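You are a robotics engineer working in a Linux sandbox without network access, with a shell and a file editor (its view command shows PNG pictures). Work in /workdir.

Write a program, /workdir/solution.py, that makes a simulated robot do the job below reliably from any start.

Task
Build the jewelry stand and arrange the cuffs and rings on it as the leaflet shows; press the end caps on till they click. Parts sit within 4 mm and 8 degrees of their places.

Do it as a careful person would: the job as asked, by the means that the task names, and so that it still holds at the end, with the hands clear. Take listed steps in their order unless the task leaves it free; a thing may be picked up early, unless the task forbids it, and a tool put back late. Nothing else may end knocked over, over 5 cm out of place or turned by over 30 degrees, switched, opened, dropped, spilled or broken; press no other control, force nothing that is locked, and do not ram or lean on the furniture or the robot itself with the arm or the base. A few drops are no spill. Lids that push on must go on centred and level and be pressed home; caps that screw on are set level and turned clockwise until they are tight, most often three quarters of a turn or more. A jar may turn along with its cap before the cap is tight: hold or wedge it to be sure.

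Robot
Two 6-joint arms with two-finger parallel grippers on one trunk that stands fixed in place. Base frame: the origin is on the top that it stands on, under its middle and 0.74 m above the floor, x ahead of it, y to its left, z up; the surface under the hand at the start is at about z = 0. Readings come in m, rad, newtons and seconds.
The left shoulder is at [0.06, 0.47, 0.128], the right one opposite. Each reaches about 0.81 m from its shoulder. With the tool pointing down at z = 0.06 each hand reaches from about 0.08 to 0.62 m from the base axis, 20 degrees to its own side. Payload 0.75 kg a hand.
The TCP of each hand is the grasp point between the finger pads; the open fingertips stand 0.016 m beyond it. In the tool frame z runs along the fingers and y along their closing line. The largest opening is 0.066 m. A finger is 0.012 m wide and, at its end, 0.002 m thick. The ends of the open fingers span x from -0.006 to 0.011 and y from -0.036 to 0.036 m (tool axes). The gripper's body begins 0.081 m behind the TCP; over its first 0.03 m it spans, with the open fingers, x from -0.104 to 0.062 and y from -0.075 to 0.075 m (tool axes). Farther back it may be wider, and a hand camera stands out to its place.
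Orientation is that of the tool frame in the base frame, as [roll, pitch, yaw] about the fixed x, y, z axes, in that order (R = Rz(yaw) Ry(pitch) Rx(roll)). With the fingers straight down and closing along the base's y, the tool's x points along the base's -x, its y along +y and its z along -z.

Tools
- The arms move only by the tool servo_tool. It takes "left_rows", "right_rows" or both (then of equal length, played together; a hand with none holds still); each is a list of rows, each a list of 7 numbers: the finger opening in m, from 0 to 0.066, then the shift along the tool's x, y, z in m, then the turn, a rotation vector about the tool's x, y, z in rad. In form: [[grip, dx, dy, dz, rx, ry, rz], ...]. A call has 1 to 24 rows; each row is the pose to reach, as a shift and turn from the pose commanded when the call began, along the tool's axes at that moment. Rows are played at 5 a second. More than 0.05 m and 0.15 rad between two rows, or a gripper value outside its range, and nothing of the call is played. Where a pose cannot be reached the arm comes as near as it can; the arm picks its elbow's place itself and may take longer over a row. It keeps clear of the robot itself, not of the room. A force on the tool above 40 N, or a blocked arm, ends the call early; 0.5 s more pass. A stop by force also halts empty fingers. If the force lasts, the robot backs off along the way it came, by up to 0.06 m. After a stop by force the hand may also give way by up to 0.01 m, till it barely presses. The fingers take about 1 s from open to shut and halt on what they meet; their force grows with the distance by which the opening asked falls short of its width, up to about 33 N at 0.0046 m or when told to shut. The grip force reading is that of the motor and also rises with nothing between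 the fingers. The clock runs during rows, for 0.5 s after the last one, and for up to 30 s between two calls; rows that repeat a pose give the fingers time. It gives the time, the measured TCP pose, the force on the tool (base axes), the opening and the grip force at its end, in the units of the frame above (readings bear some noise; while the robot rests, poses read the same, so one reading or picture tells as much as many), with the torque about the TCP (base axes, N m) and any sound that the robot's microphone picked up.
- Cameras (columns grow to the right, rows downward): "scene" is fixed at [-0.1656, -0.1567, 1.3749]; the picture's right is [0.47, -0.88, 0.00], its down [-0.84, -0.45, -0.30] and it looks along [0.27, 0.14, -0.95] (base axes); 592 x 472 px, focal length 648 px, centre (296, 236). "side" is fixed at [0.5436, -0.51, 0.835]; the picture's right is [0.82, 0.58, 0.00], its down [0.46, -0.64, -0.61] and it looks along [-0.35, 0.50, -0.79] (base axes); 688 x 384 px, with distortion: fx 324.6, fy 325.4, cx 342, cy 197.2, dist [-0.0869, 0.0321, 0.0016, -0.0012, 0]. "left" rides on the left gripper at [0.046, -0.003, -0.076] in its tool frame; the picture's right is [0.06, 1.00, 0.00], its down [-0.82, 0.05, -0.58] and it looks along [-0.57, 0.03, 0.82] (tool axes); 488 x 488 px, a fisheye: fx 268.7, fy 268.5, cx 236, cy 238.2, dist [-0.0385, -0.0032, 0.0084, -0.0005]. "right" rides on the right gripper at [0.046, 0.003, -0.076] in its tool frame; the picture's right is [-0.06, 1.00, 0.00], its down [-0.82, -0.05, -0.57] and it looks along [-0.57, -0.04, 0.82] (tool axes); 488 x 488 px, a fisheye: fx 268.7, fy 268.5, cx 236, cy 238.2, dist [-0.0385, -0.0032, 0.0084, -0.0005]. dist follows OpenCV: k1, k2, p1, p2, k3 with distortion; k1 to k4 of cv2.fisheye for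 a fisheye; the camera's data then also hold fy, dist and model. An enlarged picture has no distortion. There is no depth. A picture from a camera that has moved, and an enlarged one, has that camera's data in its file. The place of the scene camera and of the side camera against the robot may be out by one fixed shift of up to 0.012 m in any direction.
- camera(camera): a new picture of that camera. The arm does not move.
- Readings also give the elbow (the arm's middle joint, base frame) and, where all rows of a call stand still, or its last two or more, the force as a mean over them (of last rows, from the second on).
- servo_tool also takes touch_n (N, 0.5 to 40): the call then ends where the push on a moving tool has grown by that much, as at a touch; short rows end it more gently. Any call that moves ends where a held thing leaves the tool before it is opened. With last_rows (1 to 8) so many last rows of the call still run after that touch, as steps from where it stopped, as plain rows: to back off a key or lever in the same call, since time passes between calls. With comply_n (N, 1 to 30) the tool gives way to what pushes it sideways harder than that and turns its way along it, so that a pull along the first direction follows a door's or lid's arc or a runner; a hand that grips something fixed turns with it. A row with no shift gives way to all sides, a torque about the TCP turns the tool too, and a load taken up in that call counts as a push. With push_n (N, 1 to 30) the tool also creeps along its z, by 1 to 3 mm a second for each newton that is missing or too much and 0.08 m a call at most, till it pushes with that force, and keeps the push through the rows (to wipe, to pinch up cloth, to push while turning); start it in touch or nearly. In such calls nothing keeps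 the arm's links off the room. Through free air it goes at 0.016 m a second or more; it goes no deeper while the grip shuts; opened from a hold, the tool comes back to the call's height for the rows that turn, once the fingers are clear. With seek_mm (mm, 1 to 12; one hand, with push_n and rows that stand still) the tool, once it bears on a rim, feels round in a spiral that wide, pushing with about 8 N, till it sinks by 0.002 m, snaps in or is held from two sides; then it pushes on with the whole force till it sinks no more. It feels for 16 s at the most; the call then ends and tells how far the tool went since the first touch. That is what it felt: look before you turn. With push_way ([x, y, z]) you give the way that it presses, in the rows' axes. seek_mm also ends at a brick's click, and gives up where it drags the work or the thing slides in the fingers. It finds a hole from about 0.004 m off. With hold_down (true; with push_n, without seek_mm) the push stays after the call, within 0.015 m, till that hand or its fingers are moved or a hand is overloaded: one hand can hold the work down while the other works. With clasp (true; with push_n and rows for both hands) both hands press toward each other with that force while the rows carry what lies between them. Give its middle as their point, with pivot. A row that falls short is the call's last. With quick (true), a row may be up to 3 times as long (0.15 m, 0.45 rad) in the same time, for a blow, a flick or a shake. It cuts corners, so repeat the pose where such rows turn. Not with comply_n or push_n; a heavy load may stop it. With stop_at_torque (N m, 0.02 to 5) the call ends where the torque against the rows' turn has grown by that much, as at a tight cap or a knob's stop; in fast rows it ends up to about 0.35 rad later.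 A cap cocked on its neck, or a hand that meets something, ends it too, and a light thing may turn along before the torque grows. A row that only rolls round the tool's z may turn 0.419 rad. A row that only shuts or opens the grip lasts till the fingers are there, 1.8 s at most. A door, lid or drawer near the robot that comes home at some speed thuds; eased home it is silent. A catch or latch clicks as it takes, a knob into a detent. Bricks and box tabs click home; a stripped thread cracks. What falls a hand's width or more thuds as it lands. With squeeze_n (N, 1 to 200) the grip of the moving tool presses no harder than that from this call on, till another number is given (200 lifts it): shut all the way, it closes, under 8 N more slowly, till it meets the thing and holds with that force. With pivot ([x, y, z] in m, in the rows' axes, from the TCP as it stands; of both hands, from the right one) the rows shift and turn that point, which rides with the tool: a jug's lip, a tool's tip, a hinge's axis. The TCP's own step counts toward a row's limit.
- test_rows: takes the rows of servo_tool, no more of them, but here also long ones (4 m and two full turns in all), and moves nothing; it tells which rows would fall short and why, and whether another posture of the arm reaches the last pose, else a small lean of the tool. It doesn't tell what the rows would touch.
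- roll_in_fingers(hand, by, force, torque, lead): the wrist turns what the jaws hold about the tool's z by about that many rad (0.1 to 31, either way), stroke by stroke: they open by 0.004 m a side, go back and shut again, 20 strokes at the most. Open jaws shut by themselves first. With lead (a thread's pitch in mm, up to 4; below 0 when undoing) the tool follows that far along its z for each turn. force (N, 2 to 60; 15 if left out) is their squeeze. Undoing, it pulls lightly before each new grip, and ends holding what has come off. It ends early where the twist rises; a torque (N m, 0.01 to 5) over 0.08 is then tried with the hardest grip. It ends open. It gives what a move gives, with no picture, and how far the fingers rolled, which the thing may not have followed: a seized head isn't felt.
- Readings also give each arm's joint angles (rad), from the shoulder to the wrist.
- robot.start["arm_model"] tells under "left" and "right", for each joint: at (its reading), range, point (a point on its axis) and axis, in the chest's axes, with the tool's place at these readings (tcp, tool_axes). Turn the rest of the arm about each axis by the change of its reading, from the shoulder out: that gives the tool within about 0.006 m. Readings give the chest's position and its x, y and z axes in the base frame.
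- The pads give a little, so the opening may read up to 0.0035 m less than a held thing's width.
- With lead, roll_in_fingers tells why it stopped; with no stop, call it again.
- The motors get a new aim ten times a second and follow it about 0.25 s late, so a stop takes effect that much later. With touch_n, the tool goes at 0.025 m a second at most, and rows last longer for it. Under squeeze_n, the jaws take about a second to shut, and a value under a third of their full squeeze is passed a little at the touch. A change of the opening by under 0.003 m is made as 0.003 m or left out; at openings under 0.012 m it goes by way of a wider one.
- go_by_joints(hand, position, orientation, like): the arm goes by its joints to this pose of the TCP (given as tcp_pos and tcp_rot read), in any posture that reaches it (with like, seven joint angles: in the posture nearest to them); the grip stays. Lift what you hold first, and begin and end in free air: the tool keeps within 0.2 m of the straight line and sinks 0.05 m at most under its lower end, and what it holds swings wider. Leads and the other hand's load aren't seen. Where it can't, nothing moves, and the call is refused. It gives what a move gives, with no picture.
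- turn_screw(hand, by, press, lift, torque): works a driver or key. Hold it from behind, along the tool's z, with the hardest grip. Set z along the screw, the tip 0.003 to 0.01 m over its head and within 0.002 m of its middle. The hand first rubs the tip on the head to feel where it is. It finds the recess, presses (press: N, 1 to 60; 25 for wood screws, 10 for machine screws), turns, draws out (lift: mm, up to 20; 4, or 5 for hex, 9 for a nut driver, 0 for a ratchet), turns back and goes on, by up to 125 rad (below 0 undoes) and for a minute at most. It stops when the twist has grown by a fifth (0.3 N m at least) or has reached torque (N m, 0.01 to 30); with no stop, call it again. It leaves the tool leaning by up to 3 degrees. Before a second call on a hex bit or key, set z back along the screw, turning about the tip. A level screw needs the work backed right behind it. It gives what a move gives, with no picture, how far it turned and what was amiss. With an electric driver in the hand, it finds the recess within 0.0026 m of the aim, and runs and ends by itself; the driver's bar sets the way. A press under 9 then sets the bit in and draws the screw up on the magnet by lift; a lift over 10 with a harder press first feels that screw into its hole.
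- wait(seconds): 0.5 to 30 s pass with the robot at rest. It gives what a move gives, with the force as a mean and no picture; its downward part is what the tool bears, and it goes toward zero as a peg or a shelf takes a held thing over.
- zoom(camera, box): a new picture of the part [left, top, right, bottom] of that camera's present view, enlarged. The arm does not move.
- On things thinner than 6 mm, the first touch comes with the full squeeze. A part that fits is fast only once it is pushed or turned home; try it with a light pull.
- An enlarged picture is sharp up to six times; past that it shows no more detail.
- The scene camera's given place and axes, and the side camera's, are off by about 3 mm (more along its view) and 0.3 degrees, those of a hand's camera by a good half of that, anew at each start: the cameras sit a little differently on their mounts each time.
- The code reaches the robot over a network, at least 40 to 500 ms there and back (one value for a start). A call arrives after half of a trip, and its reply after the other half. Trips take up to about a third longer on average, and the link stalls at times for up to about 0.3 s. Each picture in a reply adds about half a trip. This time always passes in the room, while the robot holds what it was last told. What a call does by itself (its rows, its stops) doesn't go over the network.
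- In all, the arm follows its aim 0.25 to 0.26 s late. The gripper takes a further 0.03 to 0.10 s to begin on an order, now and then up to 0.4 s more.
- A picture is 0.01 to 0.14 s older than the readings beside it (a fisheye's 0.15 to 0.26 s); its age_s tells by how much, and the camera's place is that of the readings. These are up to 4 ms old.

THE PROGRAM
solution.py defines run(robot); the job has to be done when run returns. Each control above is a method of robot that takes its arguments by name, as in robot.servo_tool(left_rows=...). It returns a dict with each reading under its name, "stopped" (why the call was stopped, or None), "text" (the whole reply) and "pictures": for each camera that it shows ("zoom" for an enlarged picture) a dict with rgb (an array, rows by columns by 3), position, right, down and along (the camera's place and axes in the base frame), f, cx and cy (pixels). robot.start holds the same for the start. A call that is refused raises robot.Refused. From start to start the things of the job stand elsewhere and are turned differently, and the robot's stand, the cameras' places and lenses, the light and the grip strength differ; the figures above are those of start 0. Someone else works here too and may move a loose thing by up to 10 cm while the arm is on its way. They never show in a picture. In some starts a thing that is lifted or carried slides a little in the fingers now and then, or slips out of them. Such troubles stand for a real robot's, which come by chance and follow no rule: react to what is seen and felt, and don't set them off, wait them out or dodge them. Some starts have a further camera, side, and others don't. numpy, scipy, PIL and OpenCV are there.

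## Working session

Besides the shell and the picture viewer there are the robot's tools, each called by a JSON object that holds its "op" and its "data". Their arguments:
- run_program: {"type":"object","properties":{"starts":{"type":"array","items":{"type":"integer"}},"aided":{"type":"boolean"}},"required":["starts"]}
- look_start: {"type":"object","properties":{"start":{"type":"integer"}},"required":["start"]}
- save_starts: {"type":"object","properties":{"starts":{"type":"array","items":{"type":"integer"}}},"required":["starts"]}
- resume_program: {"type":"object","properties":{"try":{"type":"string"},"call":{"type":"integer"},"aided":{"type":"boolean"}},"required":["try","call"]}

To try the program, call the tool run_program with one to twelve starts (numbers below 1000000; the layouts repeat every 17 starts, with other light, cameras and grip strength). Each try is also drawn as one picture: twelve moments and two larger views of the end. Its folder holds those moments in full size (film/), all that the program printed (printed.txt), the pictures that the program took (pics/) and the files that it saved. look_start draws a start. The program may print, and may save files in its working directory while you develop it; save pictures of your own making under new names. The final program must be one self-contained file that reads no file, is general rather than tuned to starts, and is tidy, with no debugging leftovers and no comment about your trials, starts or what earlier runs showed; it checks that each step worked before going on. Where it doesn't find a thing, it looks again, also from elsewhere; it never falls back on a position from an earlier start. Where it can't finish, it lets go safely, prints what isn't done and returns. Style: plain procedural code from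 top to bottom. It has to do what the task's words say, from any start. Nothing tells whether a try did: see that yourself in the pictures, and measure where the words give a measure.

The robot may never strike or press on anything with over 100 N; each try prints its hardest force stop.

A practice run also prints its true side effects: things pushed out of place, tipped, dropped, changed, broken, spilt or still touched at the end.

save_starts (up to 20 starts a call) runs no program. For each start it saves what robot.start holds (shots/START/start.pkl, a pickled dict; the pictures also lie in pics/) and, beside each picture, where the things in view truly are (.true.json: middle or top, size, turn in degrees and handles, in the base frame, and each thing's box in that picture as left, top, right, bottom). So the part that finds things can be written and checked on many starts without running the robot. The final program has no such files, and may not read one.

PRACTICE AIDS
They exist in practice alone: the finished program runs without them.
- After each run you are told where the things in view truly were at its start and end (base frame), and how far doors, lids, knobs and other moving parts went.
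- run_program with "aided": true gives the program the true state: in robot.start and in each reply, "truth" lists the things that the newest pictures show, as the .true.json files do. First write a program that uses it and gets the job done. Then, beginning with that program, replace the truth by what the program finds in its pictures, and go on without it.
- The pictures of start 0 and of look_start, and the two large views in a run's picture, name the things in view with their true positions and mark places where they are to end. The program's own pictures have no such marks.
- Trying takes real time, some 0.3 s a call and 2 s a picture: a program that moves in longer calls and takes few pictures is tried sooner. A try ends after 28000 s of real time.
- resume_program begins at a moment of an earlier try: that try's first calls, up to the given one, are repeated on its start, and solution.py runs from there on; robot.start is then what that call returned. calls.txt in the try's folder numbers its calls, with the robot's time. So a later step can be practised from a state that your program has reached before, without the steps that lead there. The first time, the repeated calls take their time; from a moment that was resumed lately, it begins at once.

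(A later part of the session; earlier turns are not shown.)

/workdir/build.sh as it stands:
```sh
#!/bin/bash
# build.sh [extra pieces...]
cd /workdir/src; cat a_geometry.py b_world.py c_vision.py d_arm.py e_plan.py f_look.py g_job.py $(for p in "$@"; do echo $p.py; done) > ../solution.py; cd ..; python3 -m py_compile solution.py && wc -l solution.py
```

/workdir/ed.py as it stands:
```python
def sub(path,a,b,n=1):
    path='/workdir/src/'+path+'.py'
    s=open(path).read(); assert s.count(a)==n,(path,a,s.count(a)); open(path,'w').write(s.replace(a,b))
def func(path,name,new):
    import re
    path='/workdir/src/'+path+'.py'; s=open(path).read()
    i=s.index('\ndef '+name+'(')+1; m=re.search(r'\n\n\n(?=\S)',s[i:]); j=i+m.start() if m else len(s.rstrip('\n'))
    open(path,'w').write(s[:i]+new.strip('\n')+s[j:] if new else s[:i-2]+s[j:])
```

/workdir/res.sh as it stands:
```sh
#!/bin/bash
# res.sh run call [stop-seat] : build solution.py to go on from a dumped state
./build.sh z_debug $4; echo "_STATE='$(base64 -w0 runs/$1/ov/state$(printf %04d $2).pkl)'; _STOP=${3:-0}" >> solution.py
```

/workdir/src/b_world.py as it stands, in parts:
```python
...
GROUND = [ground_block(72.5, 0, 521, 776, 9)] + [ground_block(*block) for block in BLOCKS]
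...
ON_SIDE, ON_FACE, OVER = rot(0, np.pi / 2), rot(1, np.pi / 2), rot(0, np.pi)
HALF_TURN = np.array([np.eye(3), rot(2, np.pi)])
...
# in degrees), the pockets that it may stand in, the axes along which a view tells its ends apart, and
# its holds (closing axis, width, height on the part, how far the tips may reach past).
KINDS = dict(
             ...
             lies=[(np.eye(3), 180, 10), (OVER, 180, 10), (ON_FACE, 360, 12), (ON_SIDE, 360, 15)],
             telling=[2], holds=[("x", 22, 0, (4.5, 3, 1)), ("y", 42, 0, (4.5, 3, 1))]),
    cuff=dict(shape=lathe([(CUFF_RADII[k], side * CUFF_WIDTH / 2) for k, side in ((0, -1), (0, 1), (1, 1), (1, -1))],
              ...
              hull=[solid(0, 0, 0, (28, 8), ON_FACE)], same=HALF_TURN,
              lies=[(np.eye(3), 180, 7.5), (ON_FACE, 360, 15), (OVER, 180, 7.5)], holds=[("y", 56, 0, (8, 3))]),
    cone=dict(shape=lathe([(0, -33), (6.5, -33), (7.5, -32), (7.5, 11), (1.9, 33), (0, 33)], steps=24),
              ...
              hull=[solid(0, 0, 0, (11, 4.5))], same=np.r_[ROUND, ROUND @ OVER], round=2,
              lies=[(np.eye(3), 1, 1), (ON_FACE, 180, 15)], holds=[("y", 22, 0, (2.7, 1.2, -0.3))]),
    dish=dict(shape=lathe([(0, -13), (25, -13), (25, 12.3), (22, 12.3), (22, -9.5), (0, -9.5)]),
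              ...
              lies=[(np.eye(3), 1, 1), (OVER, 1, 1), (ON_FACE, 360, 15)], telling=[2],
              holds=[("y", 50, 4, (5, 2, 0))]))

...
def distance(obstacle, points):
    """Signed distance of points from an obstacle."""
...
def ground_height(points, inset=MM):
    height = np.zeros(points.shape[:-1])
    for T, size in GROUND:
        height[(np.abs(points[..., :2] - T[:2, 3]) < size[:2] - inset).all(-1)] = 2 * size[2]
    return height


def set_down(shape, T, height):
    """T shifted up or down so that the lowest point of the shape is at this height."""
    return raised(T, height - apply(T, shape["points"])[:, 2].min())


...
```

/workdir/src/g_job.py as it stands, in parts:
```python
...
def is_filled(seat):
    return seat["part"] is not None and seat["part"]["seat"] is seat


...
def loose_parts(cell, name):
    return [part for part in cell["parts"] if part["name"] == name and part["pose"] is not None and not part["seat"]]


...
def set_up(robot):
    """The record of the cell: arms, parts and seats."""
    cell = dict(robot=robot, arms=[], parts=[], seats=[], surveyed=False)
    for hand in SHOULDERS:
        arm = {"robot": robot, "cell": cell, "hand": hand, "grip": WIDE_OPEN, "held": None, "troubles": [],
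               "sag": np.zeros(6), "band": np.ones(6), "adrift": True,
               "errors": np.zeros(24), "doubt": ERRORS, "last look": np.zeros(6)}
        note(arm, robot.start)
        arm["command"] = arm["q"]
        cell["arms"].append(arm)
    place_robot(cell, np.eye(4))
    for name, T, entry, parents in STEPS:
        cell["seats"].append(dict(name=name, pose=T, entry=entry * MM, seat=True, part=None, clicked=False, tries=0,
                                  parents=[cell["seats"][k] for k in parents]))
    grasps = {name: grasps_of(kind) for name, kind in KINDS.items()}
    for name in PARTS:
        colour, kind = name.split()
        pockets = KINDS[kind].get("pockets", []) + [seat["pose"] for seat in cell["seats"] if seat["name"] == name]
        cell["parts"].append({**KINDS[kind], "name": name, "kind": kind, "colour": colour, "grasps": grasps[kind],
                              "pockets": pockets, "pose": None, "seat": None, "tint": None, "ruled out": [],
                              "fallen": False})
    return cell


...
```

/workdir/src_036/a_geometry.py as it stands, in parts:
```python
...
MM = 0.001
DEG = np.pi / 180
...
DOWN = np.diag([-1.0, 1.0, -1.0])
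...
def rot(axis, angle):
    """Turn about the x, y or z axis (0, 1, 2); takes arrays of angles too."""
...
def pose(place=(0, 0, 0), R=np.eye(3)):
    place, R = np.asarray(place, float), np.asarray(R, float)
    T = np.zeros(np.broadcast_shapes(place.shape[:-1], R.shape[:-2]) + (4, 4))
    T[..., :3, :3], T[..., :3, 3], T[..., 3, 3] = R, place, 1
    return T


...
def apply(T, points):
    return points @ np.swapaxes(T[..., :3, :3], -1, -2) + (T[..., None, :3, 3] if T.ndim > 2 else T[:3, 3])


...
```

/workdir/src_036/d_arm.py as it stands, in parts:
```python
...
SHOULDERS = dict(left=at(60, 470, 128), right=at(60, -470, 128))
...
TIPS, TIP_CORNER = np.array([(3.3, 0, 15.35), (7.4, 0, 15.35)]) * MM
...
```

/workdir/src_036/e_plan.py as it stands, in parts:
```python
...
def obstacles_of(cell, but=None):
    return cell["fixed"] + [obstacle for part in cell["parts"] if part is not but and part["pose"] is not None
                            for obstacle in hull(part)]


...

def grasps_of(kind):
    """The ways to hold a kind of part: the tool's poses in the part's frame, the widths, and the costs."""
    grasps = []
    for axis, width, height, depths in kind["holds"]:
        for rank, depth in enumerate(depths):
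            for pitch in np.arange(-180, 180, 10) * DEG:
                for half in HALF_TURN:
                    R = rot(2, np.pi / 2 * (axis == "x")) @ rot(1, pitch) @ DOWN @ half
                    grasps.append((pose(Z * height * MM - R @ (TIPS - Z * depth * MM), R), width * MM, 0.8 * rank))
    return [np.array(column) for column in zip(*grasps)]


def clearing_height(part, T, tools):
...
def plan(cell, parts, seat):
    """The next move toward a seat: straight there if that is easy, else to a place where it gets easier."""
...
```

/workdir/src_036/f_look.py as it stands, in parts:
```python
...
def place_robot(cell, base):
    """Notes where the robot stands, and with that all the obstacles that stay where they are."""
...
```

```bash
cd /workdir; cat > dr.py <<'E'
import sys,pickle,glob,time,os,warnings
import numpy as np
warnings.simplefilter('ignore')
src=''.join(open(f'src/{p}.py').read() for p in 'a_geometry b_world c_vision d_arm e_plan f_look g_job'.split())
exec(src)
def blank():
    cell=dict(robot=None,arms=[dict(hand=h,held=None) for h in SHOULDERS],parts=[],seats=[],surveyed=True)
    class R: start=None
    global note; n=note; note=lambda arm,r:arm.update(q=np.zeros(6))
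    c=set_up(R); note=n; return c
def load(cell,f):
    d=pickle.load(open(f,'rb')); place_robot(cell,d['base'])
    for a,b in zip(cell['arms'],d['arms']): a.update(b); a['troubles']=[]
    for p,(T,s,r,*x) in zip(cell['parts'],d['parts']): p.update({'pose':T,'seat':None if s is None else cell['seats'][s],'ruled out':[]})
    for s,(p,c,t) in zip(cell['seats'],d['seats']): s.update(part=None if p is None else cell['parts'][p],clicked=c)
    return next((s for s in cell['seats'] if not is_filled(s)),None)
def case(cell,kind,rng,files):
    while True:
        seat=load(cell,files[rng.integers(len(files))])
        if seat and kind in seat['name'].split() and loose_parts(cell,seat['name']): break
    p=loose_parts(cell,seat['name'])[0]
    while True:
        way=rng.integers(len(p['lies'])); c=np.array([rng.uniform(-.2,.11),rng.uniform(-.3,.3),0])
        if kind in('cone','upright') and abs(p['lies'][way][0][2,2])>.9: continue
        T=set_down(p['shape'],pose(c,rot(2,rng.uniform(0,7))@p['lies'][way][0]),ground_height(c)); pts=apply(T,np.r_[p['shape']['skin'],p['shape']['points']])
        if np.ptp(ground_height(pts,0))>0: continue
        if min(distance(o,pts).min() for o in obstacles_of(cell,p)[len(GROUND)+1:])>0: break
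    p['pose']=T; return seat,p,way
if __name__=='__main__':
    files=sorted(glob.glob('runs/03[46]*/ov/state*.pkl')); cell=blank()
    for kind in sys.argv[2:]:
        res={}; t=time.time()
        for k in range(int(sys.argv[1])):
            seat,p,way=case(cell,kind,np.random.default_rng(k),files); T=p['pose']; n=0
            while n<5:
                m=plan(cell,[p],seat); n+=1
                if not m or m['target'] is seat: break
                m['part']['pose']=m['target']['pose']
            ok=bool(m) and m['target'] is seat
            res.setdefault(way,[]).append(ok)
            if not ok: print('  ',kind,k,'way',way,'n',n,(T[:3,3]*1e3).round(),'head %.0f'%np.degrees(np.arctan2(T[1,1],T[0,1])),flush=True)
        print(kind,{w:'%d/%d'%(sum(v),len(v)) for w,v in sorted(res.items())},'%.0fs'%(time.time()-t),flush=True)
E
export OMP_NUM_THREADS=1 OPENBLAS_NUM_THREADS=1; (timeout 550 python3 dr.py 80 cap ring cone > dr1.txt 2>&1 &) ; timeout 550 python3 dr.py 80 cuff dish upright > dr2.txt 2>&1; cat dr1.txt dr2.txt
```

```text
   cap 6 way 2 n 3 [-98. 108.  20.] head 139
   cap 7 way 2 n 2 [-130. -120.   20.] head 80
   cap 10 way 3 n 1 [-154.    8.   30.] head 145
   cap 14 way 2 n 1 [ 18. 216.  20.] head -13
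   cap 16 way 3 n 1 [-92.  73.  30.] head 99
   cap 21 way 1 n 1 [ 96. -96.  16.] head 87
   cap 22 way 3 n 1 [  2. -24.  50.] head 126
   cap 36 way 2 n 2 [-98. -55.  20.] head -6
   cap 46 way 2 n 1 [40.  7. 40.] head 30
   cap 50 way 2 n 1 [106. -62.  20.] head -138
   cap 56 way 3 n 1 [25. 27. 50.] head -175
   cap 59 way 3 n 1 [ 90. -44.  30.] head 13
   cap 68 way 3 n 1 [103. 116.  30.] head 142
cap {np.int64(0): '17/17', np.int64(1): '11/12', np.int64(2): '15/21', np.int64(3): '24/30'} 51s
   ring 6 way 1 n 1 [-86. -75.  20.] head 126
   ring 19 way 1 n 1 [ 88. -38.  20.] head -106
   ring 30 way 1 n 1 [38. 67. 40.] head 28
   ring 33 way 1 n 1 [  82. -147.   20.] head -34
   ring 38 way 1 n 1 [58. 13. 40.] head -20
   ring 43 way 0 n 1 [60. 52. 34.] head -180
   ring 45 way 1 n 1 [24. 17. 40.] head 117
   ring 50 way 1 n 1 [58. 29. 40.] head 120
   ring 65 way 1 n 1 [92. 57. 20.] head -158
   ring 68 way 0 n 1 [93. 27. 14.] head -145
   ring 74 way 1 n 1 [ 10. 102.  40.] head -43
ring {np.int64(0): '32/34', np.int64(1): '37/46'} 414s
   cone 1 way 0 n 1 [34. 23. 37.] head -138
   cone 9 way 0 n 1 [ 41. 130.  16.] head 97
   cone 11 way 0 n 1 [-86.   7.  16.] head -4
   cone 24 way 0 n 1 [ 30. 192.  16.] head 16
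   cone 35 way 0 n 1 [  65. -144.   16.] head 117
   cuff 7 way 0 n 1 [ 47. -19.  48.] head -148
   cuff 17 way 0 n 1 [-27. -79.  48.] head 176
   cuff 24 way 1 n 1 [ -1. -36.  37.] head 17
   cuff 31 way 1 n 1 [  9. -16.  37.] head 2
   cuff 38 way 2 n 1 [ -50. -219.   37.] head -60
   cuff 45 way 1 n 1 [ 17. -48.  37.] head -122
   cuff 47 way 2 n 1 [-11. -40.  57.] head 34
   cuff 74 way 2 n 1 [ 7. 39. 57.] head 120
cuff {np.int64(0): '23/25', np.int64(1): '16/19', np.int64(2): '33/36'} 50s
   dish 22 way 0 n 1 [ 47. -47.  42.] head 131
```

```bash
cd /workdir; cat > e3.py <<'E'
from ed import *
sub('b_world','''# its holds (closing axis, width, height on the part, how far the tips may reach past).''',
'''# its holds (closing axis, width, height on the part, how far the tips may reach past); the spare holds
# are kept for tight spots.''')
sub('b_world','''holds=[("x", 22, 0, (4.5, 3, 1)), ("y", 42, 0, (4.5, 3, 1))]),''','''holds=[("x", 22, 0, (4.5, 3, 1)), ("y", 42, 0, (4.5, 3, 1))],
             spares=[("z", 14, 0, (3, -3))]),''')
sub('b_world','''(OVER, 180, 7.5)], holds=[("y", 56, 0, (8, 3))]),''','''(OVER, 180, 7.5)], holds=[("y", 56, 0, (8, 3))],
              spares=[("x", 15.6, 26.5, (5,))]),''')
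sub('b_world','''holds=[("y", 22, 0, (2.7, 1.2, -0.3))]),''','''holds=[("y", 22, 0, (2.7, 1.2, -0.3))],
              spares=[("z", 9, 0, (-2,))]),''')
sub('b_world','''holds=[("y", 50, 4, (5, 2, 0))]))''','''holds=[("y", 50, 4, (5, 2, 0))], spares=[("z", 25.5, 0, (-8,))]))''')
func('e_plan','grasps_of','''
def grasps_of(kind):
    """The ways to hold a kind of part: the tool's poses in the part's frame, the widths, and the costs."""
    grasps, closing = [], dict(x=rot(2, np.pi / 2), y=np.eye(3), z=ON_SIDE)
    for hold in kind["holds"] + kind.get("spares", []):
        axis, width, height, depths = hold
        for rank, depth in enumerate(depths):
            cost = 0.8 * rank + 20 * (hold not in kind["holds"])
            for R in (closing[axis] @ rot(1, np.arange(-180, 180, 10)[:, None] * DEG) @ DOWN @ HALF_TURN).reshape(-1, 3, 3):
                grasps.append((pose(Z * height * MM - R @ (TIPS - Z * depth * MM), R), width * MM, cost))
    return [np.array(column) for column in zip(*grasps)]
''')
E
python3 e3.py; export OMP_NUM_THREADS=1 OPENBLAS_NUM_THREADS=1; (timeout 560 python3 dr.py 80 cap cuff  > dr1.txt 2>&1 &) ; timeout 560 python3 dr.py 80 ring > dr2.txt 2>&1; cat dr1.txt dr2.txt
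```

```text
   cap 21 way 1 n 1 [ 96. -96.  16.] head 87
   cap 46 way 2 n 1 [40.  7. 40.] head 30
   cap 50 way 2 n 1 [106. -62.  20.] head -138
   cap 56 way 3 n 1 [25. 27. 50.] head -175
   cap 59 way 3 n 1 [ 90. -44.  30.] head 13
cap {np.int64(0): '17/17', np.int64(1): '11/12', np.int64(2): '19/21', np.int64(3): '28/30'} 78s
   cuff 7 way 0 n 1 [ 47. -19.  48.] head -148
   cuff 24 way 1 n 1 [ -1. -36.  37.] head 17
   cuff 31 way 1 n 1 [  9. -16.  37.] head 2
   cuff 45 way 1 n 1 [ 17. -48.  37.] head -122
   cuff 47 way 2 n 1 [-11. -40.  57.] head 34
   cuff 74 way 2 n 1 [ 7. 39. 57.] head 120
cuff {np.int64(0): '24/25', np.int64(1): '16/19', np.int64(2): '34/36'} 53s
   ring 19 way 1 n 1 [ 88. -38.  20.] head -106
   ring 30 way 1 n 1 [38. 67. 40.] head 28
   ring 33 way 1 n 1 [  82. -147.   20.] head -34
   ring 38 way 1 n 1 [58. 13. 40.] head -20
   ring 43 way 0 n 1 [60. 52. 34.] head -180
   ring 45 way 1 n 1 [24. 17. 40.] head 117
   ring 50 way 1 n 1 [58. 29. 40.] head 120
```

```bash
cd /workdir; pkill -f dr.py; ./res.sh 036_start1108 323 5; sed -n 318,327p runs/036_start1108/calls.txt | cut -c1-150
```

```text
2190 solution.py
318 590.9 s servo_tool
319 592.3 s servo_tool
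320 593.8 s servo_tool
321 595.6 s servo_tool
322 596.9 s wait
323 597.1 s camera
324 602.1 s servo_tool
325 603.4 s wait
326 603.8 s camera
327 606.8 s wait
```

{"op": "resume_program", "data": {"try": "036_start1108", "call": 323, "aided": true}}

```text
start 1108: the program ran to its end; ended at 1052 s after 259 calls; force stops 0; side effects: none; picture: runs/037_start1108/film.png
truly, at the start (base frame, m): walnut upright middle [0.442, 0.389, 0.064], turned -38.0 degrees; walnut upright middle [0.112, 0.279, 0.008], turned 19.0 degrees; velvet bar middle [0.36, 0.305, 0.025], turned -90.0 degrees; gold cuff middle [0.221, -0.003, 0.033], turned -130.0 degrees; silver cuff middle [0.415, -0.216, 0.033], turned -2.0 degrees; black cuff middle [0.277, -0.117, 0.033], turned -26.0 degrees; teal cuff middle [0.29, -0.263, 0.033], turned -90.0 degrees; ring cone middle [0.45, -0.12, 0.047], turned -90.0 degrees; ring cone middle [0.45, -0.175, 0.047], turned -90.0 degrees; gold ring middle [0.287, -0.344, 0.005], turned 177.0 degrees; red ring middle [0.292, -0.191, 0.014], turned 134.0 degrees; silver ring middle [0.188, -0.138, 0.014], turned 138.0 degrees; green ring middle [0.211, -0.296, 0.014], turned -177.0 degrees; pink earring dish middle [0.174, 0.17, 0.019], turned 153.0 degrees; brass end cap middle [0.209, 0.067, 0.016], turned 47.0 degrees; brass end cap middle [0.235, 0.323, 0.016], turned 81.0 degrees
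truly, at the end (base frame, m): walnut upright middle [0.41, -0.026, 0.071], turned -90.0 degrees; walnut upright middle [0.41, 0.146, 0.071], turned 90.0 degrees; velvet bar middle [0.409, 0.061, 0.098], turned -90.0 degrees; gold cuff middle [0.221, -0.003, 0.033], turned -130.0 degrees; silver cuff middle [0.415, -0.216, 0.033], turned -2.0 degrees; black cuff middle [0.277, -0.117, 0.033], turned -26.0 degrees; teal cuff middle [0.29, -0.263, 0.033], turned -90.0 degrees; ring cone middle [0.45, -0.12, 0.047], turned -90.0 degrees; ring cone middle [0.45, -0.175, 0.047], turned -90.0 degrees; gold ring middle [0.287, -0.344, 0.005], turned 177.0 degrees; red ring middle [0.292, -0.191, 0.014], turned 134.0 degrees; silver ring middle [0.188, -0.138, 0.014], turned 138.0 degrees; green ring middle [0.211, -0.296, 0.014], turned -177.0 degrees; pink earring dish middle [0.173, 0.17, 0.019], turned 154.0 degrees; brass end cap middle [0.41, 0.145, 0.123], turned -90.0 degrees; brass end cap middle [0.41, -0.026, 0.123], turned -90.0 degrees
solution.py:2008: UserWarning: Gimbal lock detected. Setting third angle to zero since it is not possible to uniquely determine all angles.
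  f=globals()[name]; globals()[name]=lambda *a,**k:w(f,*a,**k)
Setback: as the gold cap lies, there is no room for the fingers
Setback: the left hand has met something
Setback: the left hand has met something
```

```bash
cd /workdir; grep -a -v "travel\|  look" runs/037_start1108/log.txt | cut -c1-200 | head -120
```

```text
603   sight 326 gold cap 0.72/0.69 moved [ 0.1 -0.2  0.   0.1 -0.1 -0.4] [-98.7 -22.4  19.6][-174.   89.   53.] err[-0.7 -0.4 -0.4] tilt 91/90
603   flip 326 gold cap side 1.03 True
603 PLAN 326 gold cap left cost 26.6 VIA [-243.5   11.6   10.7][-0. 90.  0.] w14 tilts 1 0 3.6s
624   sight 332 gold cap 0.80/0.76 moved [ 0.4  1.2  0.  -0.1 -0.  -0.7] [-98.2 -21.2  19.6][ 1. 89. 47.] err[-0.2  0.8 -0.4] tilt 89/90
627       glide 333 z50.8 miss [ 0.8 -0.8 -1.7 -1.8  1.7  3.3] F [ 0.8 -1.1 -0.4] sag [-1.1 -2.  -9.2 -2.2  5.6 -0. ] band [1.2 1.  0.9 1.  0.8 1.1]
628   sight 335 gold cap 0.80/0.74 moved [ 0.1  0.2  0.  -0.1 -0.1  0.5] [-98.1 -21.   19.7][-9. 89. 38.] err[-0.1  1.  -0.3] tilt 89/90
630       glide 336 z50.8 miss [-0.4  0.  -1.5  4.5  0.9  3. ] F [ 0.6 -1.5 -0.6] sag [-0.6 -3.4 -8.6 -2.6  4.9  1.6] band [1.1 1.1 0.9 0.9 0.7 1. ]
632       glide 337 z35.0 miss [ 0.6 -0.2 -0.5 -1.   1.8  1.8] F [-1.2  1.2 -0.9] sag [-1.2 -4.1 -8.  -1.8  5.   1.3] band [1.1 1.  1.  0.8 0.6 0.9]
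634       glide 338 z32.0 miss [ 0.4 -0.1  0.1  3.3 -1.  -2.2] F [ 0.5  0.9 -0.3] sag [-1.1 -4.8 -6.5 -2.7  3.4  1. ] band [1.1 1.  1.1 0.4 1.  0.9]
635     grip 0.0 -> 11.7 33.0
638       glide 340 z73.2 miss [-0.  -0.2 -0.8  0.5 -1.5  2.1] F [ 0.7 -0.9 -1. ] err[ 0.2  1.  -0.1] tilt 89/93
644   inhand 343 0.55 0.69 0.70 0.70 0.71 0.73 slid [ -6.2  -0.    8.9   0.  -15.5  -0. ] err[ 1.5 -6.4 -9.8] tilt 90/94
644   aim  goal [ 0.  0. -0.] err[ 1.5 -6.4 -9.8] tilt 90/94
647       glide 344 z36.9 miss [-0.2  0.9  0.3 -4.2  2.   4.5] F [-0.7  1.3 -0.1] sag [ -1.8  -2.2 -10.3  -1.3   4.3   0.8] band [1.1 1.1 1.2 1.2 1.4 0.9]
648   aim  goal [ 0.  0. -0.] err[  1.5  -3.8 -10.9] tilt 90/94
650       glide 347 z35.4 miss [ 0.3 -1.1  0.5 -5.7  1.6 -0.1] F [ 0.5 -1.1 -0.2] sag [-2.3 -1.9 -9.7 -0.5  5.3  0. ] band [1.2 1.2 1.1 1.4 1.4 0.8]
652       glide 348 z35.4 miss [-1.5  0.8 -0.2  4.3 -2.3 -4.2] F [ 0.5 -0.2 -0.6] sag [ -0.7  -1.8 -10.5  -1.5   4.6   0.6] band [1.  1.2 1.1 1.1 1.3 0.7]
653       glide 349 z35.4 miss [ 0.  -1.4  0.7 -5.6  2.6  4.2] F [-0.4 -1.3 -0.5] sag [-1.2 -1.7 -9.3 -0.1  5.2  0.9] band [1.  1.2 1.  0.8 1.3 0.8]
654       glide 350 z35.4 miss [-0.3  0.8 -0.1  4.3 -0.4 -0.7] F [-1.2  2.2 -0.8] sag [-1.  -1.9 -9.6 -0.4  4.   1.1] band [1.  1.2 1.  0.7 1.1 0.8]
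656       glide 351 z35.4 miss [-0.1 -1.9  0.9 -5.7 -2.2 -1.2] F [ 1.2 -1.6 -0.3] sag [-0.5 -1.9 -7.8 -0.8  4.4  1.4] band [1.  1.2 0.9 0.7 1.1 0.8]
657       glide 352 z35.4 miss [-0.2 -0.1  0.3  1.3 -0.4 -0.7] F [-1.1 -0.3 -0.1] sag [-0.2 -2.1 -7.2 -1.   3.6  1.4] band [1.  1.2 1.  0.8 1.  0.8]
659       glide 353 z33.3 miss [-0.2 -0.4 -0.8  1.3 -0.4 -0.6] F [ 0.5 -2.  -0.1] sag [ 0.1 -3.2 -6.4 -1.2  3.4  1.6] band [1.1 1.1 1.  0.8 1.  0.8]
660       glide 354 z30.8 miss [-0.2  0.3 -0.7 -0.7 -0.5 -0.4] F [-0.1  0.1 -0.2] err[  1.2  -4.7 -11.2] tilt 90/95
662       glide 355 z28.3 miss [ 0.1  0.1 -1.   1.3 -0.5 -0.3] F [-0.3 -1.2  0.6] err[  5.6  -2.9 -15. ] tilt 90/118
662   lower 355 -4.7 of 0 [-243.4   12.1    6. ][69. 90. 69.] err[  5.6  -2.9 -15. ] tilt 90/118
663     grip 19.6 -> 19.5 0.0
665       glide 357 z48.0 miss [ 0.   0.7 -0.4  1.9  0.4  1.1] F [-1.2  0.2 -0.7] 
667   sight 359 gold cap 0.67/0.54 0.70/0.56 0.69/0.57 moved [ 0.6  2.  -0.6 -0.  -0.1 -2.8] [-242.8   14.1   10.1][21. 90. 19.] err[ 0.2 -2.9  3.1] tilt 90/180
667 PUT gold cap aside [-242.8   14.1   10.1][21. 90. 19.]
676   sight 363 gold cap 0.48/0.26 0.60/0.42 0.52/0.39 moved [-3.5  2.4 -0.1 -0.  -0.1  1.5] [-246.4   16.5   10. ][14. 90. 13.] err[-3.4 -0.5  3. ] tilt 90/180
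676   flip 363 gold cap side 0.89 False
676 PLAN 363 gold cap left cost 3.7 direct w42 tilts 40 50 0.4s
690   sight 367 gold cap 0.52/0.31 0.76/0.37 0.69/0.38 moved [ 5.  -0.6 -3.1 -0.1 -0.6 -1.7] [-241.4   16.     6.9][-1. 89. -4.] err[ 1.6 -1.  -0.1] tilt 89/180
692       glide 368 z39.8 miss [ 1.5 -0.9  1.1 -5.8 -4.   2.1] F [-0.2 -0.4 -0.4] sag [-0.4 -4.6 -5.2 -3.   3.6 -0.5] band [1.  1.  1.  0.7 1.  0.7]
694       glide 369 z39.8 miss [-0.2  1.2  0.6  1.7  4.5  2.3] F [-0.4  0.4 -0.5] sag [-1.2 -3.7 -6.7 -2.   2.7 -0.6] band [1.1 1.1 0.9 0.6 0.9 0.7]
695       glide 370 z39.8 miss [ 0.5 -0.4 -0.1 -3.3 -1.3 -0.8] F [ 0.4 -1.6 -0.6] sag [-1.4 -3.7 -6.5 -2.   3.3 -1.6] band [1.1 1.1 0.9 0.6 0.8 0.8]
697   sight 372 gold cap 0.55/0.30 0.54/0.37 0.52/0.36 moved [ 1.3  0.3 -2.3 -0.  -0.6  0.3] [-240.1   16.3    4.6][-0. 89. -3.] err[ 2.9 -0.7 -2.4] tilt 89/180
697 SETBACK 372 as the gold cap lies, there is no room for the fingers
701     grip 60.0 -> 60.0 0.0
707     grip 75.0 -> 66.0 0.1
717 search 392 0s
733   sight 396 gold cap 0.50/0.31 0.59/0.39 0.50/0.36 moved [-2.3  2.3 -0.1  0.  -0.1  0.5] [-242.4   18.6    4.5][ 1. 89. -1.] err[ 0.6  1.6 -2.5] tilt 89/180
733   flip 396 gold cap side 0.91 False
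733 PLAN 396 gold cap left cost 6.7 direct w42 tilts 29 60 0.3s
741   sight 399 gold cap 0.75/0.74 moved [ 0.4 -1.5 -0.6 -0.  -0.2 -0.5] [-242.    17.1    3.9][-0. 88. -3.] err[ 1.   0.1 -3.1] tilt 88/180
743       glide 400 z34.1 miss [-1.   0.9 -0.5  0.6  3.7 -0.5] F [-0.5  0.4 -0.1] sag [-2.  -3.8 -5.  -2.4  0.8 -1.2] band [1.1 1.  0.9 0.6 0.8 0.6]
745       glide 401 z34.1 miss [-0.6  0.4 -0.3 -0.5 -0.3 -3. ] F [ 0.7 -1.8 -0.3] sag [-1.5 -3.5 -5.9 -2.5  1.3 -2.1] band [1.1 1.  1.  0.5 0.8 0.8]
746   sight 403 gold cap 0.71/0.69 moved [ 0.3 -0.1 -0.5 -0.  -0.5 -0.1] [-241.7   17.     3.4][-0. 88. -3.] err[ 1.3 -0.  -3.6] tilt 88/180
748       glide 404 z33.7 miss [ 0.5 -0.7 -0.7 -4.1 -0.5  2.3] F [ 1.1 -1.5  0.1] sag [-1.9 -3.9 -6.1 -1.7  3.1 -2.8] band [1.1 1.  1.  1.  0.5 0.9]
749       glide 405 z33.7 miss [-0.2 -0.8 -0.4 -4.2 -2.5  2.3] F [-0.1 -0.9 -0.3] sag [-1.5 -3.6 -6.7 -1.3  5.5 -2.7] band [1.1 1.  1.  1.1 1.2 0.9]
751       glide 406 z33.7 miss [-1.   0.1  0.2  1.4  2.2 -0.6] F [ 0.3 -0.2 -1.3] sag [-1.  -3.6 -6.8 -0.7  4.8 -2.4] band [1.1 1.  1.  1.2 1.1 0.9]
752       glide 407 z33.7 miss [ 0.9  0.1 -0.4 -0.7 -2.7  0.4] F [ 0.5 -1.8 -0.1] sag [-1.3 -3.6 -7.  -1.5  5.6 -2.5] band [1.1 1.  1.  1.1 1.  0.9]
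754       glide 408 z33.7 miss [-0.2  0.1  0.   1.3  2.2 -0.6] F [ 0.7 -1.4 -0.2] sag [-1.4 -4.  -6.6 -1.1  4.8 -2.7] band [1.1 1.  1.  1.  0.9 0.9]
755       glide 409 z17.5 miss [-0.5  0.7 -0.1  0.9  1.6  4.5] F [0.  0.2 0.7] sag [-1.6 -3.2 -8.2 -0.3  5.5 -2. ] band [1.1 1.1 0.9 0.7 0.8 1. ]
757       glide 410 z14.5 miss [ 0.8 -0.4  0.4 -2.1 -5.3  4. ] F [-0.4  1.   0. ] sag [-1.6 -2.3 -8.7 -1.1  7.2 -0.6] band [1.1 1.1 0.9 0.5 0.4 1.1]
758       glide 411 z14.5 miss [ 0.2  0.5  0.3  2.6  0.3 -0.4] F [-1.3  2.1  0.4] sag [-1.8 -2.2 -8.4 -1.7  6.1 -0.1] band [1.1 1.1 0.9 0.8 0.4 1.2]
760     grip 0.0 -> 41.1 32.8
763       glide 413 z56.4 miss [ 0.   1.5 -0.7  5.2  0.4 -2.8] F [ 0.2  0.6 -0.8] err[ 1.  -0.5 -3.8] tilt 88/180
772   inhand 417 0.56 0.77 0.69 0.38 0.60 0.76 slid [ -0.4  -0.   -2.   -0.  -15.7   0. ] err[-1.2 -0.8  1.8] tilt 16/92
772   aim 0.78 goal [-0. -0. -0.] err[-1.2 -0.8  1.8] tilt 16/92
776       glide 418 z149.1 miss [ 0.4 -1.1  2.2 -5.  -0.7  3.8] F [ 2.2 -1.   0.3] sag [-2.1 -1.8 -7.6 -1.2  6.1 -1.5] band [1.1 1.1 0.9 1.3 0.4 1. ]
777       glide 419 z149.1 miss [ 0.6 -0.2  2.2 -4.  -3.8 -4.4] F [ 0.  -0.9  1.2] sag [-2.7 -1.6 -5.9 -0.5  4.3 -3.1] band [1.  1.2 1.  1.4 0.4 0.9]
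778       glide 420 z149.1 miss [ 0.4 -0.6  2.3 -3.1 -3.  -0.2] F [ 0.9 -0.4  2.8] sag [-2.6 -0.8 -4.6 -0.3  3.8 -2.6] band [1.  1.2 1.1 1.4 0.6 0.8]
780       glide 421 z149.1 miss [ 0.2 -0.5  2.3 -3.1 -3.  -0.2] F [-0.4 -0.2  0.9] sag [-2.5  0.1 -3.6 -0.1  3.4 -2.2] band [1.  1.2 1.1 1.5 0.7 0.8]
781       glide 422 z149.1 miss [ 0.2 -0.4  2.3 -3.1 -3.1 -2.2] F [ 0.3 -0.5  1.5] sag [-2.5  0.9 -2.3  0.1  2.3 -2.4] band [1.  1.3 1.2 1.5 0.9 0.8]
783       glide 423 z149.1 miss [ 0.4 -0.7  2.2 -5.  -1.5  0.5] F [ 2.  -1.   3.6] sag [-2.6  1.5 -1.2  1.4  1.7 -2.4] band [1.  1.3 1.3 1.6 1.  0.8]
784       glide 424 z149.1 miss [ 0.4 -0.9  2.2 -7.  -2.9  3.9] F [0.3 0.1 5.9] sag [-2.5  2.6 -1.2  3.7  2.8 -2.6] band [1.  1.3 1.3 2.  0.8 0.8]
786   aim 0.73 goal [-0.  -0.1 -0. ] err[-0.2 -1.9  1.1] tilt 0/108
787       glide 427 z147.6 miss [ 0.9 -1.5  3.4 -8.3 -6.   1.6] F [ 1.3 -1.4  5.7] sag [-2.2  3.6  0.2  5.9  3.4 -3.2] band [1.  1.4 1.3 1.7 0.7 0.7]
789       glide 428 z147.6 miss [ 0.7 -0.2  3.5 -5.3 -3.1  3.7] F [ 0.6 -0.5  4.3] sag [-2.5  5.3  1.2  6.7  3.2 -2. ] band [1.  1.5 1.4 1.8 0.7 0.6]
790       glide 429 z147.6 miss [ 0.6 -0.5  3.4 -7.3 -3.1  1.7] F [ 0.4 -0.7  7.6] sag [-2.8  6.7  2.2  8.4  2.6 -2.1] band [1.  1.5 1.4 2.1 0.7 0.6]
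792       glide 430 z147.6 miss [ 0.5 -1.6  3.4 -7.3 -3.   3.7] F [ 1.7 -1.   7.5] sag [-2.1  8.   3.5 10.2  3.2 -0.9] band [1.  1.6 1.5 2.3 0.6 0.6]
793       glide 431 z147.6 miss [ 0.3 -1.1  3.3 -9.3 -4.5  3.2] F [ 2.3 -1.3  8.1] sag [-2.   9.7  3.5 13.1  4.2 -1.7] band [1.  1.6 1.5 2.5 0.8 0.4]
795       glide 432 z147.6 miss [ 0.5 -0.2  3.3 -7.3 -4.6  1.2] F [ 0.  -0.6  8.7] sag [-2.5 11.4  3.9 15.   3.9 -2.6] band [1.  1.7 1.5 2.5 0.8 0.6]
796       glide 433 z147.6 miss [ 0.5 -0.3  3.3 -7.3 -4.6  3.2] F [ 1.4 -0.8  8.9] sag [-2.8 13.4  4.1 17.   4.4 -3. ] band [1.  1.7 1.5 2.5 0.7 0.7]
798       glide 434 z148.4 miss [ 0.5 -1.4  2.6 -3.4 -1.8 -2.8] F [ 2.2 -0.5  9.1] sag [-2.3 13.3  6.8 17.   2.7 -2.1] band [0.9 1.7 1.4 2.5 0.4 0.5]
799       glide 435 z145.9 miss [  0.1  -0.9   5.  -12.2  -5.9   2.7] F [ 0.3 -1.  11. ] sag [-2.6 16.3  6.8 20.6  2.9 -3.3] band [0.9 1.8 1.4 2.1 0.4 0.4]
799   lower 435 15.8 of 9 [ 34.8  85.2 139.9][  0.  -1. -90.] err[-0.2 -1.8  1.9] tilt 1/107
801       glide 436 z150.1 miss [ 0.1 -1.   0.9 -0.5 -3.3 -5.4] F [ 1.5 -1.4  8.7] err[-0.9 -1.1  0.9] tilt 0/108
802       glide 437 z147.6 miss [ 0.3 -1.5  3.3 -8.3 -3.1 -0.2] F [-0.5 -0.3 11.6] sag [-2.2 17.2  8.2 22.8  2.4 -3.7] band [1.  1.9 1.4 1.8 0.6 0.4]
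804       glide 438 z147.6 miss [ 0.2 -0.2  3.4 -5.4 -5.4 -0.2] F [ 1.1 -1.1 12.8] sag [-2.4 19.1  8.8 23.7  2.  -4.2] band [0.9 1.9 1.5 1.9 0.7 0.5]
805       glide 439 z147.6 miss [ 0.3 -0.7  3.4 -5.4 -4.5  5.1] F [ 2.3 -1.6 12.3] sag [-2.  21.4  9.  24.7  3.2 -2.7] band [0.9 2.  1.5 2.1 0.5 0.4]
806       glide 440 z147.6 miss [ 0.3 -0.4  3.4 -9.2 -4.5  1.2] F [-0.4 -0.4 13.7] sag [-2.5 23.2  9.  27.6  3.1 -4.4] band [0.8 2.  1.5 2.5 0.5 0.4]
806 SETBACK 440 the left hand has met something
822   inhand 446 0.68 0.68 0.67 0.67 0.57 0.67 slid [ 0.2  0.  -0.2  0.   0.3 -0. ] err[ 1.9 -1.9  0.7] tilt 3/109
822   aim  goal [ 0.  0. -0.] err[ 1.9 -1.9  0.7] tilt 3/109
824       glide 447 z23.1 miss [  3.1  -1.4   0.4   2.4 -33.1 -12.9] F [-1.4  5.2 13.8] sag [-2.5 23.2  9.  27.6  3.1 -4.4] band [0.8 2.  1.5 2.5 0.5 0.4]
824 SETBACK 447 the left hand has met something
836   inhand 453 0.54 0.62 0.61 0.61 0.38 0.71 slid [-0.2  0.1 -0.9  1.  -0.4 -0.8] err[ 1.7 -1.2  0.1] tilt 1/108
836   aim  goal [ 0. -0.  0.] err[ 1.7 -1.2  0.1] tilt 1/108
838       glide 454 z22.3 miss [-0.1 -2.9  1.6 -6.3 -0.6 -4.2] F [-0.5 -1.6 -0.5] sag [-0.1 -4.7  0.6 -4.1  1.6  2.1] band [0.9 1.9 1.3 2.2 0.4 0.4]
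840       glide 455 z22.3 miss [ 1.5  0.4  2.8 -5.7 -4.   5.7] F [-0.3 -0.7  0.6] sag [-0.5 -2.2  0.  -4.3 -0.6  2.7] band [1.  1.8 1.3 2.3 0.4 0.4]
841       glide 456 z22.3 miss [ 0.9 -0.4  1.3 -1.3 -4.6  0.2] F [ 0.3 -1.2  1. ] sag [-0.8 -1.7  0.4 -4.7 -1.9  1.8] band [1.  1.8 1.3 2.3 0.9 0.4]
842   aim  goal [ 0. -0.  0.] err[ 1.8 -1.9  0. ] tilt 0/108
845       glide 459 z20.8 miss [ 0.6 -1.2  2.6 -3.2 -6.3 -0.5] F [0.7 0.3 2.3] sag [-0.6 -0.4  1.6 -4.3 -3.9 -0.4] band [1.  1.9 1.3 2.3 1.2 1. ]
846       glide 460 z20.8 miss [ 0.2 -1.5  2.5 -4.8 -3.  -1. ] F [ 0.3 -1.8  2.8] sag [-0.5  0.9  2.8 -4.1 -4.9 -1.8] band [1.  1.9 1.4 2.3 1.3 1.2]
848       glide 461 z20.8 miss [ 0.3 -1.1  2.5 -6.7 -1.   2.2] F [ 1.1 -0.6  2.9] sag [-0.5  2.5  3.5 -3.9 -5.8 -1.6] band [1.  2.  1.4 2.3 1.4 1.2]
849       glide 462 z20.8 miss [ 0.2 -1.2  2.4 -5.3 -2.5  1.3] F [0.9 1.2 3. ] sag [-0.2  3.7  4.5 -3.4 -7.2 -2.3] band [1.  2.  1.5 2.4 1.6 1.1]
850       glide 463 z20.8 miss [ 0.2 -1.3  2.4 -5.6 -0.8 -3.1] F [1.1 1.2 7.3] sag [-0.7  5.6  5.  -4.3 -6.7 -3. ] band [0.9 2.1 1.5 2.3 1.5 1.2]
852       glide 464 z20.8 miss [ 0.1 -1.2  2.4 -7.6 -2.8  3.9] F [0.6 0.7 7.4] sag [ 0.   6.5  6.  -4.5 -8.9 -1.6] band [0.8 2.1 1.5 2.3 1.3 1.1]
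853       glide 465 z20.8 miss [ 0.1 -1.3  2.4 -7.6 -2.8  1.9] F [-0.1  2.   8.4] sag [  0.5   7.5   6.9  -5.5 -10.5  -0.1] band [0.9 2.1 1.6 2.4 1.5 1.2]
855       glide 466 z20.7 miss [ 0.2 -1.6  2.5 -4.9 -0.1 -1.2] F [-0.4  1.   7.8] sag [  0.1   9.2   8.3  -4.4 -10.4  -2.4] band [0.9 2.2 1.6 2.2 1.5 1. ]
856       glide 467 z18.2 miss [ 0.4 -2.2  5.  -9.  -7.1 -0.9] F [ 0.7  3.2 11.3] err[ 2.  -1.3 -0.1] tilt 1/108
856   lower 467 5.9 of 0 [-243.     9.7   12.9][ -0.  -1. -45.] err[ 2.  -1.3 -0.1] tilt 1/108
858       glide 468 z23.3 miss [-0.5  0.7 -0.3  5.   6.4 -4.3] F [0.3 0.8 4.4] err[ 1.9 -1.7 -0.4] tilt 0/109
859       glide 469 z20.8 miss [-0.5 -0.2  2.1 -2.7 -1.  -3. ] F [0.1 3.7 6.6] sag [  0.6  11.4   7.9  -3.7 -10.6  -4.2] band [0.8 2.2 1.6 2.3 1.5 1.2]
860       glide 470 z20.8 miss [  0.   -3.3   2.  -10.4  -5.5  -3. ] F [0.8 0.1 9.2] sag [  0.9  10.6  10.1  -9.  -11.7  -0.1] band [0.8 2.2 1.5 1.7 1.5 0.9]
862       glide 471 z20.8 miss [-0.9 -0.3  2.2 -6.   5.6 -3.1] F [-0.3  2.1  8.9] sag [ 0.9 13.6  9.2 -8.6 -9.7 -0.5] band [0.8 2.1 1.5 1.6 1.3 0.8]
863       glide 472 z20.8 miss [-0.5 -1.5  1.9 -4.1  0.6 -0.2] F [-0.9  0.7  9.8] sag [  1.2  14.6  10.7  -6.9 -10.   -2.2] band [0.8 2.2 1.4 1.8 1.3 0.9]
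865       glide 473 z20.8 miss [-0.6 -1.3  1.8 -6.4  0.2  0.5] F [ 1.5 -2.3  8.6] sag [  1.9  15.5  11.5  -7.1 -10.5  -1.2] band [0.9 2.2 1.5 1.7 1.3 0.8]
866       glide 474 z20.8 miss [-0.6 -1.3  1.8 -4.8 -0.1 -3.1] F [ 2.  -1.3 10. ] sag [  2.2  16.7  12.1  -7.6 -10.3  -1.5] band [0.9 2.2 1.5 1.8 1.3 0.7]
868       glide 475 z20.8 miss [-0.5 -1.2  1.7 -5.4 -0.8  0.9] F [ 0.9 -1.4 12. ] sag [  3.   17.4  13.1  -7.6 -11.3  -0.8] band [1.  2.2 1.5 1.8 1.2 0.7]
869       glide 476 z20.0 miss [-0.4 -1.3  2.4 -6.6  2.  -0.9] F [-0.3 -1.6 12. ] sag [  3.   19.3  13.7  -7.2 -10.8  -1.3] band [1.  2.3 1.5 1.8 1.2 0.8]
870       glide 477 z17.5 miss [ 0.4 -1.9  4.2 -9.4 -9.5 -6.3] F [ 0.1  1.9 15.4] err[ 2.9 -2.  -1.6] tilt 1/112
870   lower 477 4.3 of 0 [-243.1   10.    11.4][  0.  -1. -45.] err[ 2.9 -2.  -1.6] tilt 1/112
872     grip 51.1 -> 51.3 0.1
874       glide 479 z51.3 miss [-0.5  2.8 -6.2 14.9  7.5  4. ] F [-0.3 -0.9  1.3] 
876   sight 481 gold cap 0.40/0.32 0.64/0.54 0.48/0.45 moved [-1.5 -0.9  1.9  2.1  4.2 -3.7] [-244.6    9.1    8.9][ -2.   4. -49.] err[ 4.4 -6.9 -2.1] tilt 4/90
876 PUT gold cap aside [-244.6    9.1    8.9][ -2.   4. -49.]
880     grip 75.0 -> 66.0 0.1
```

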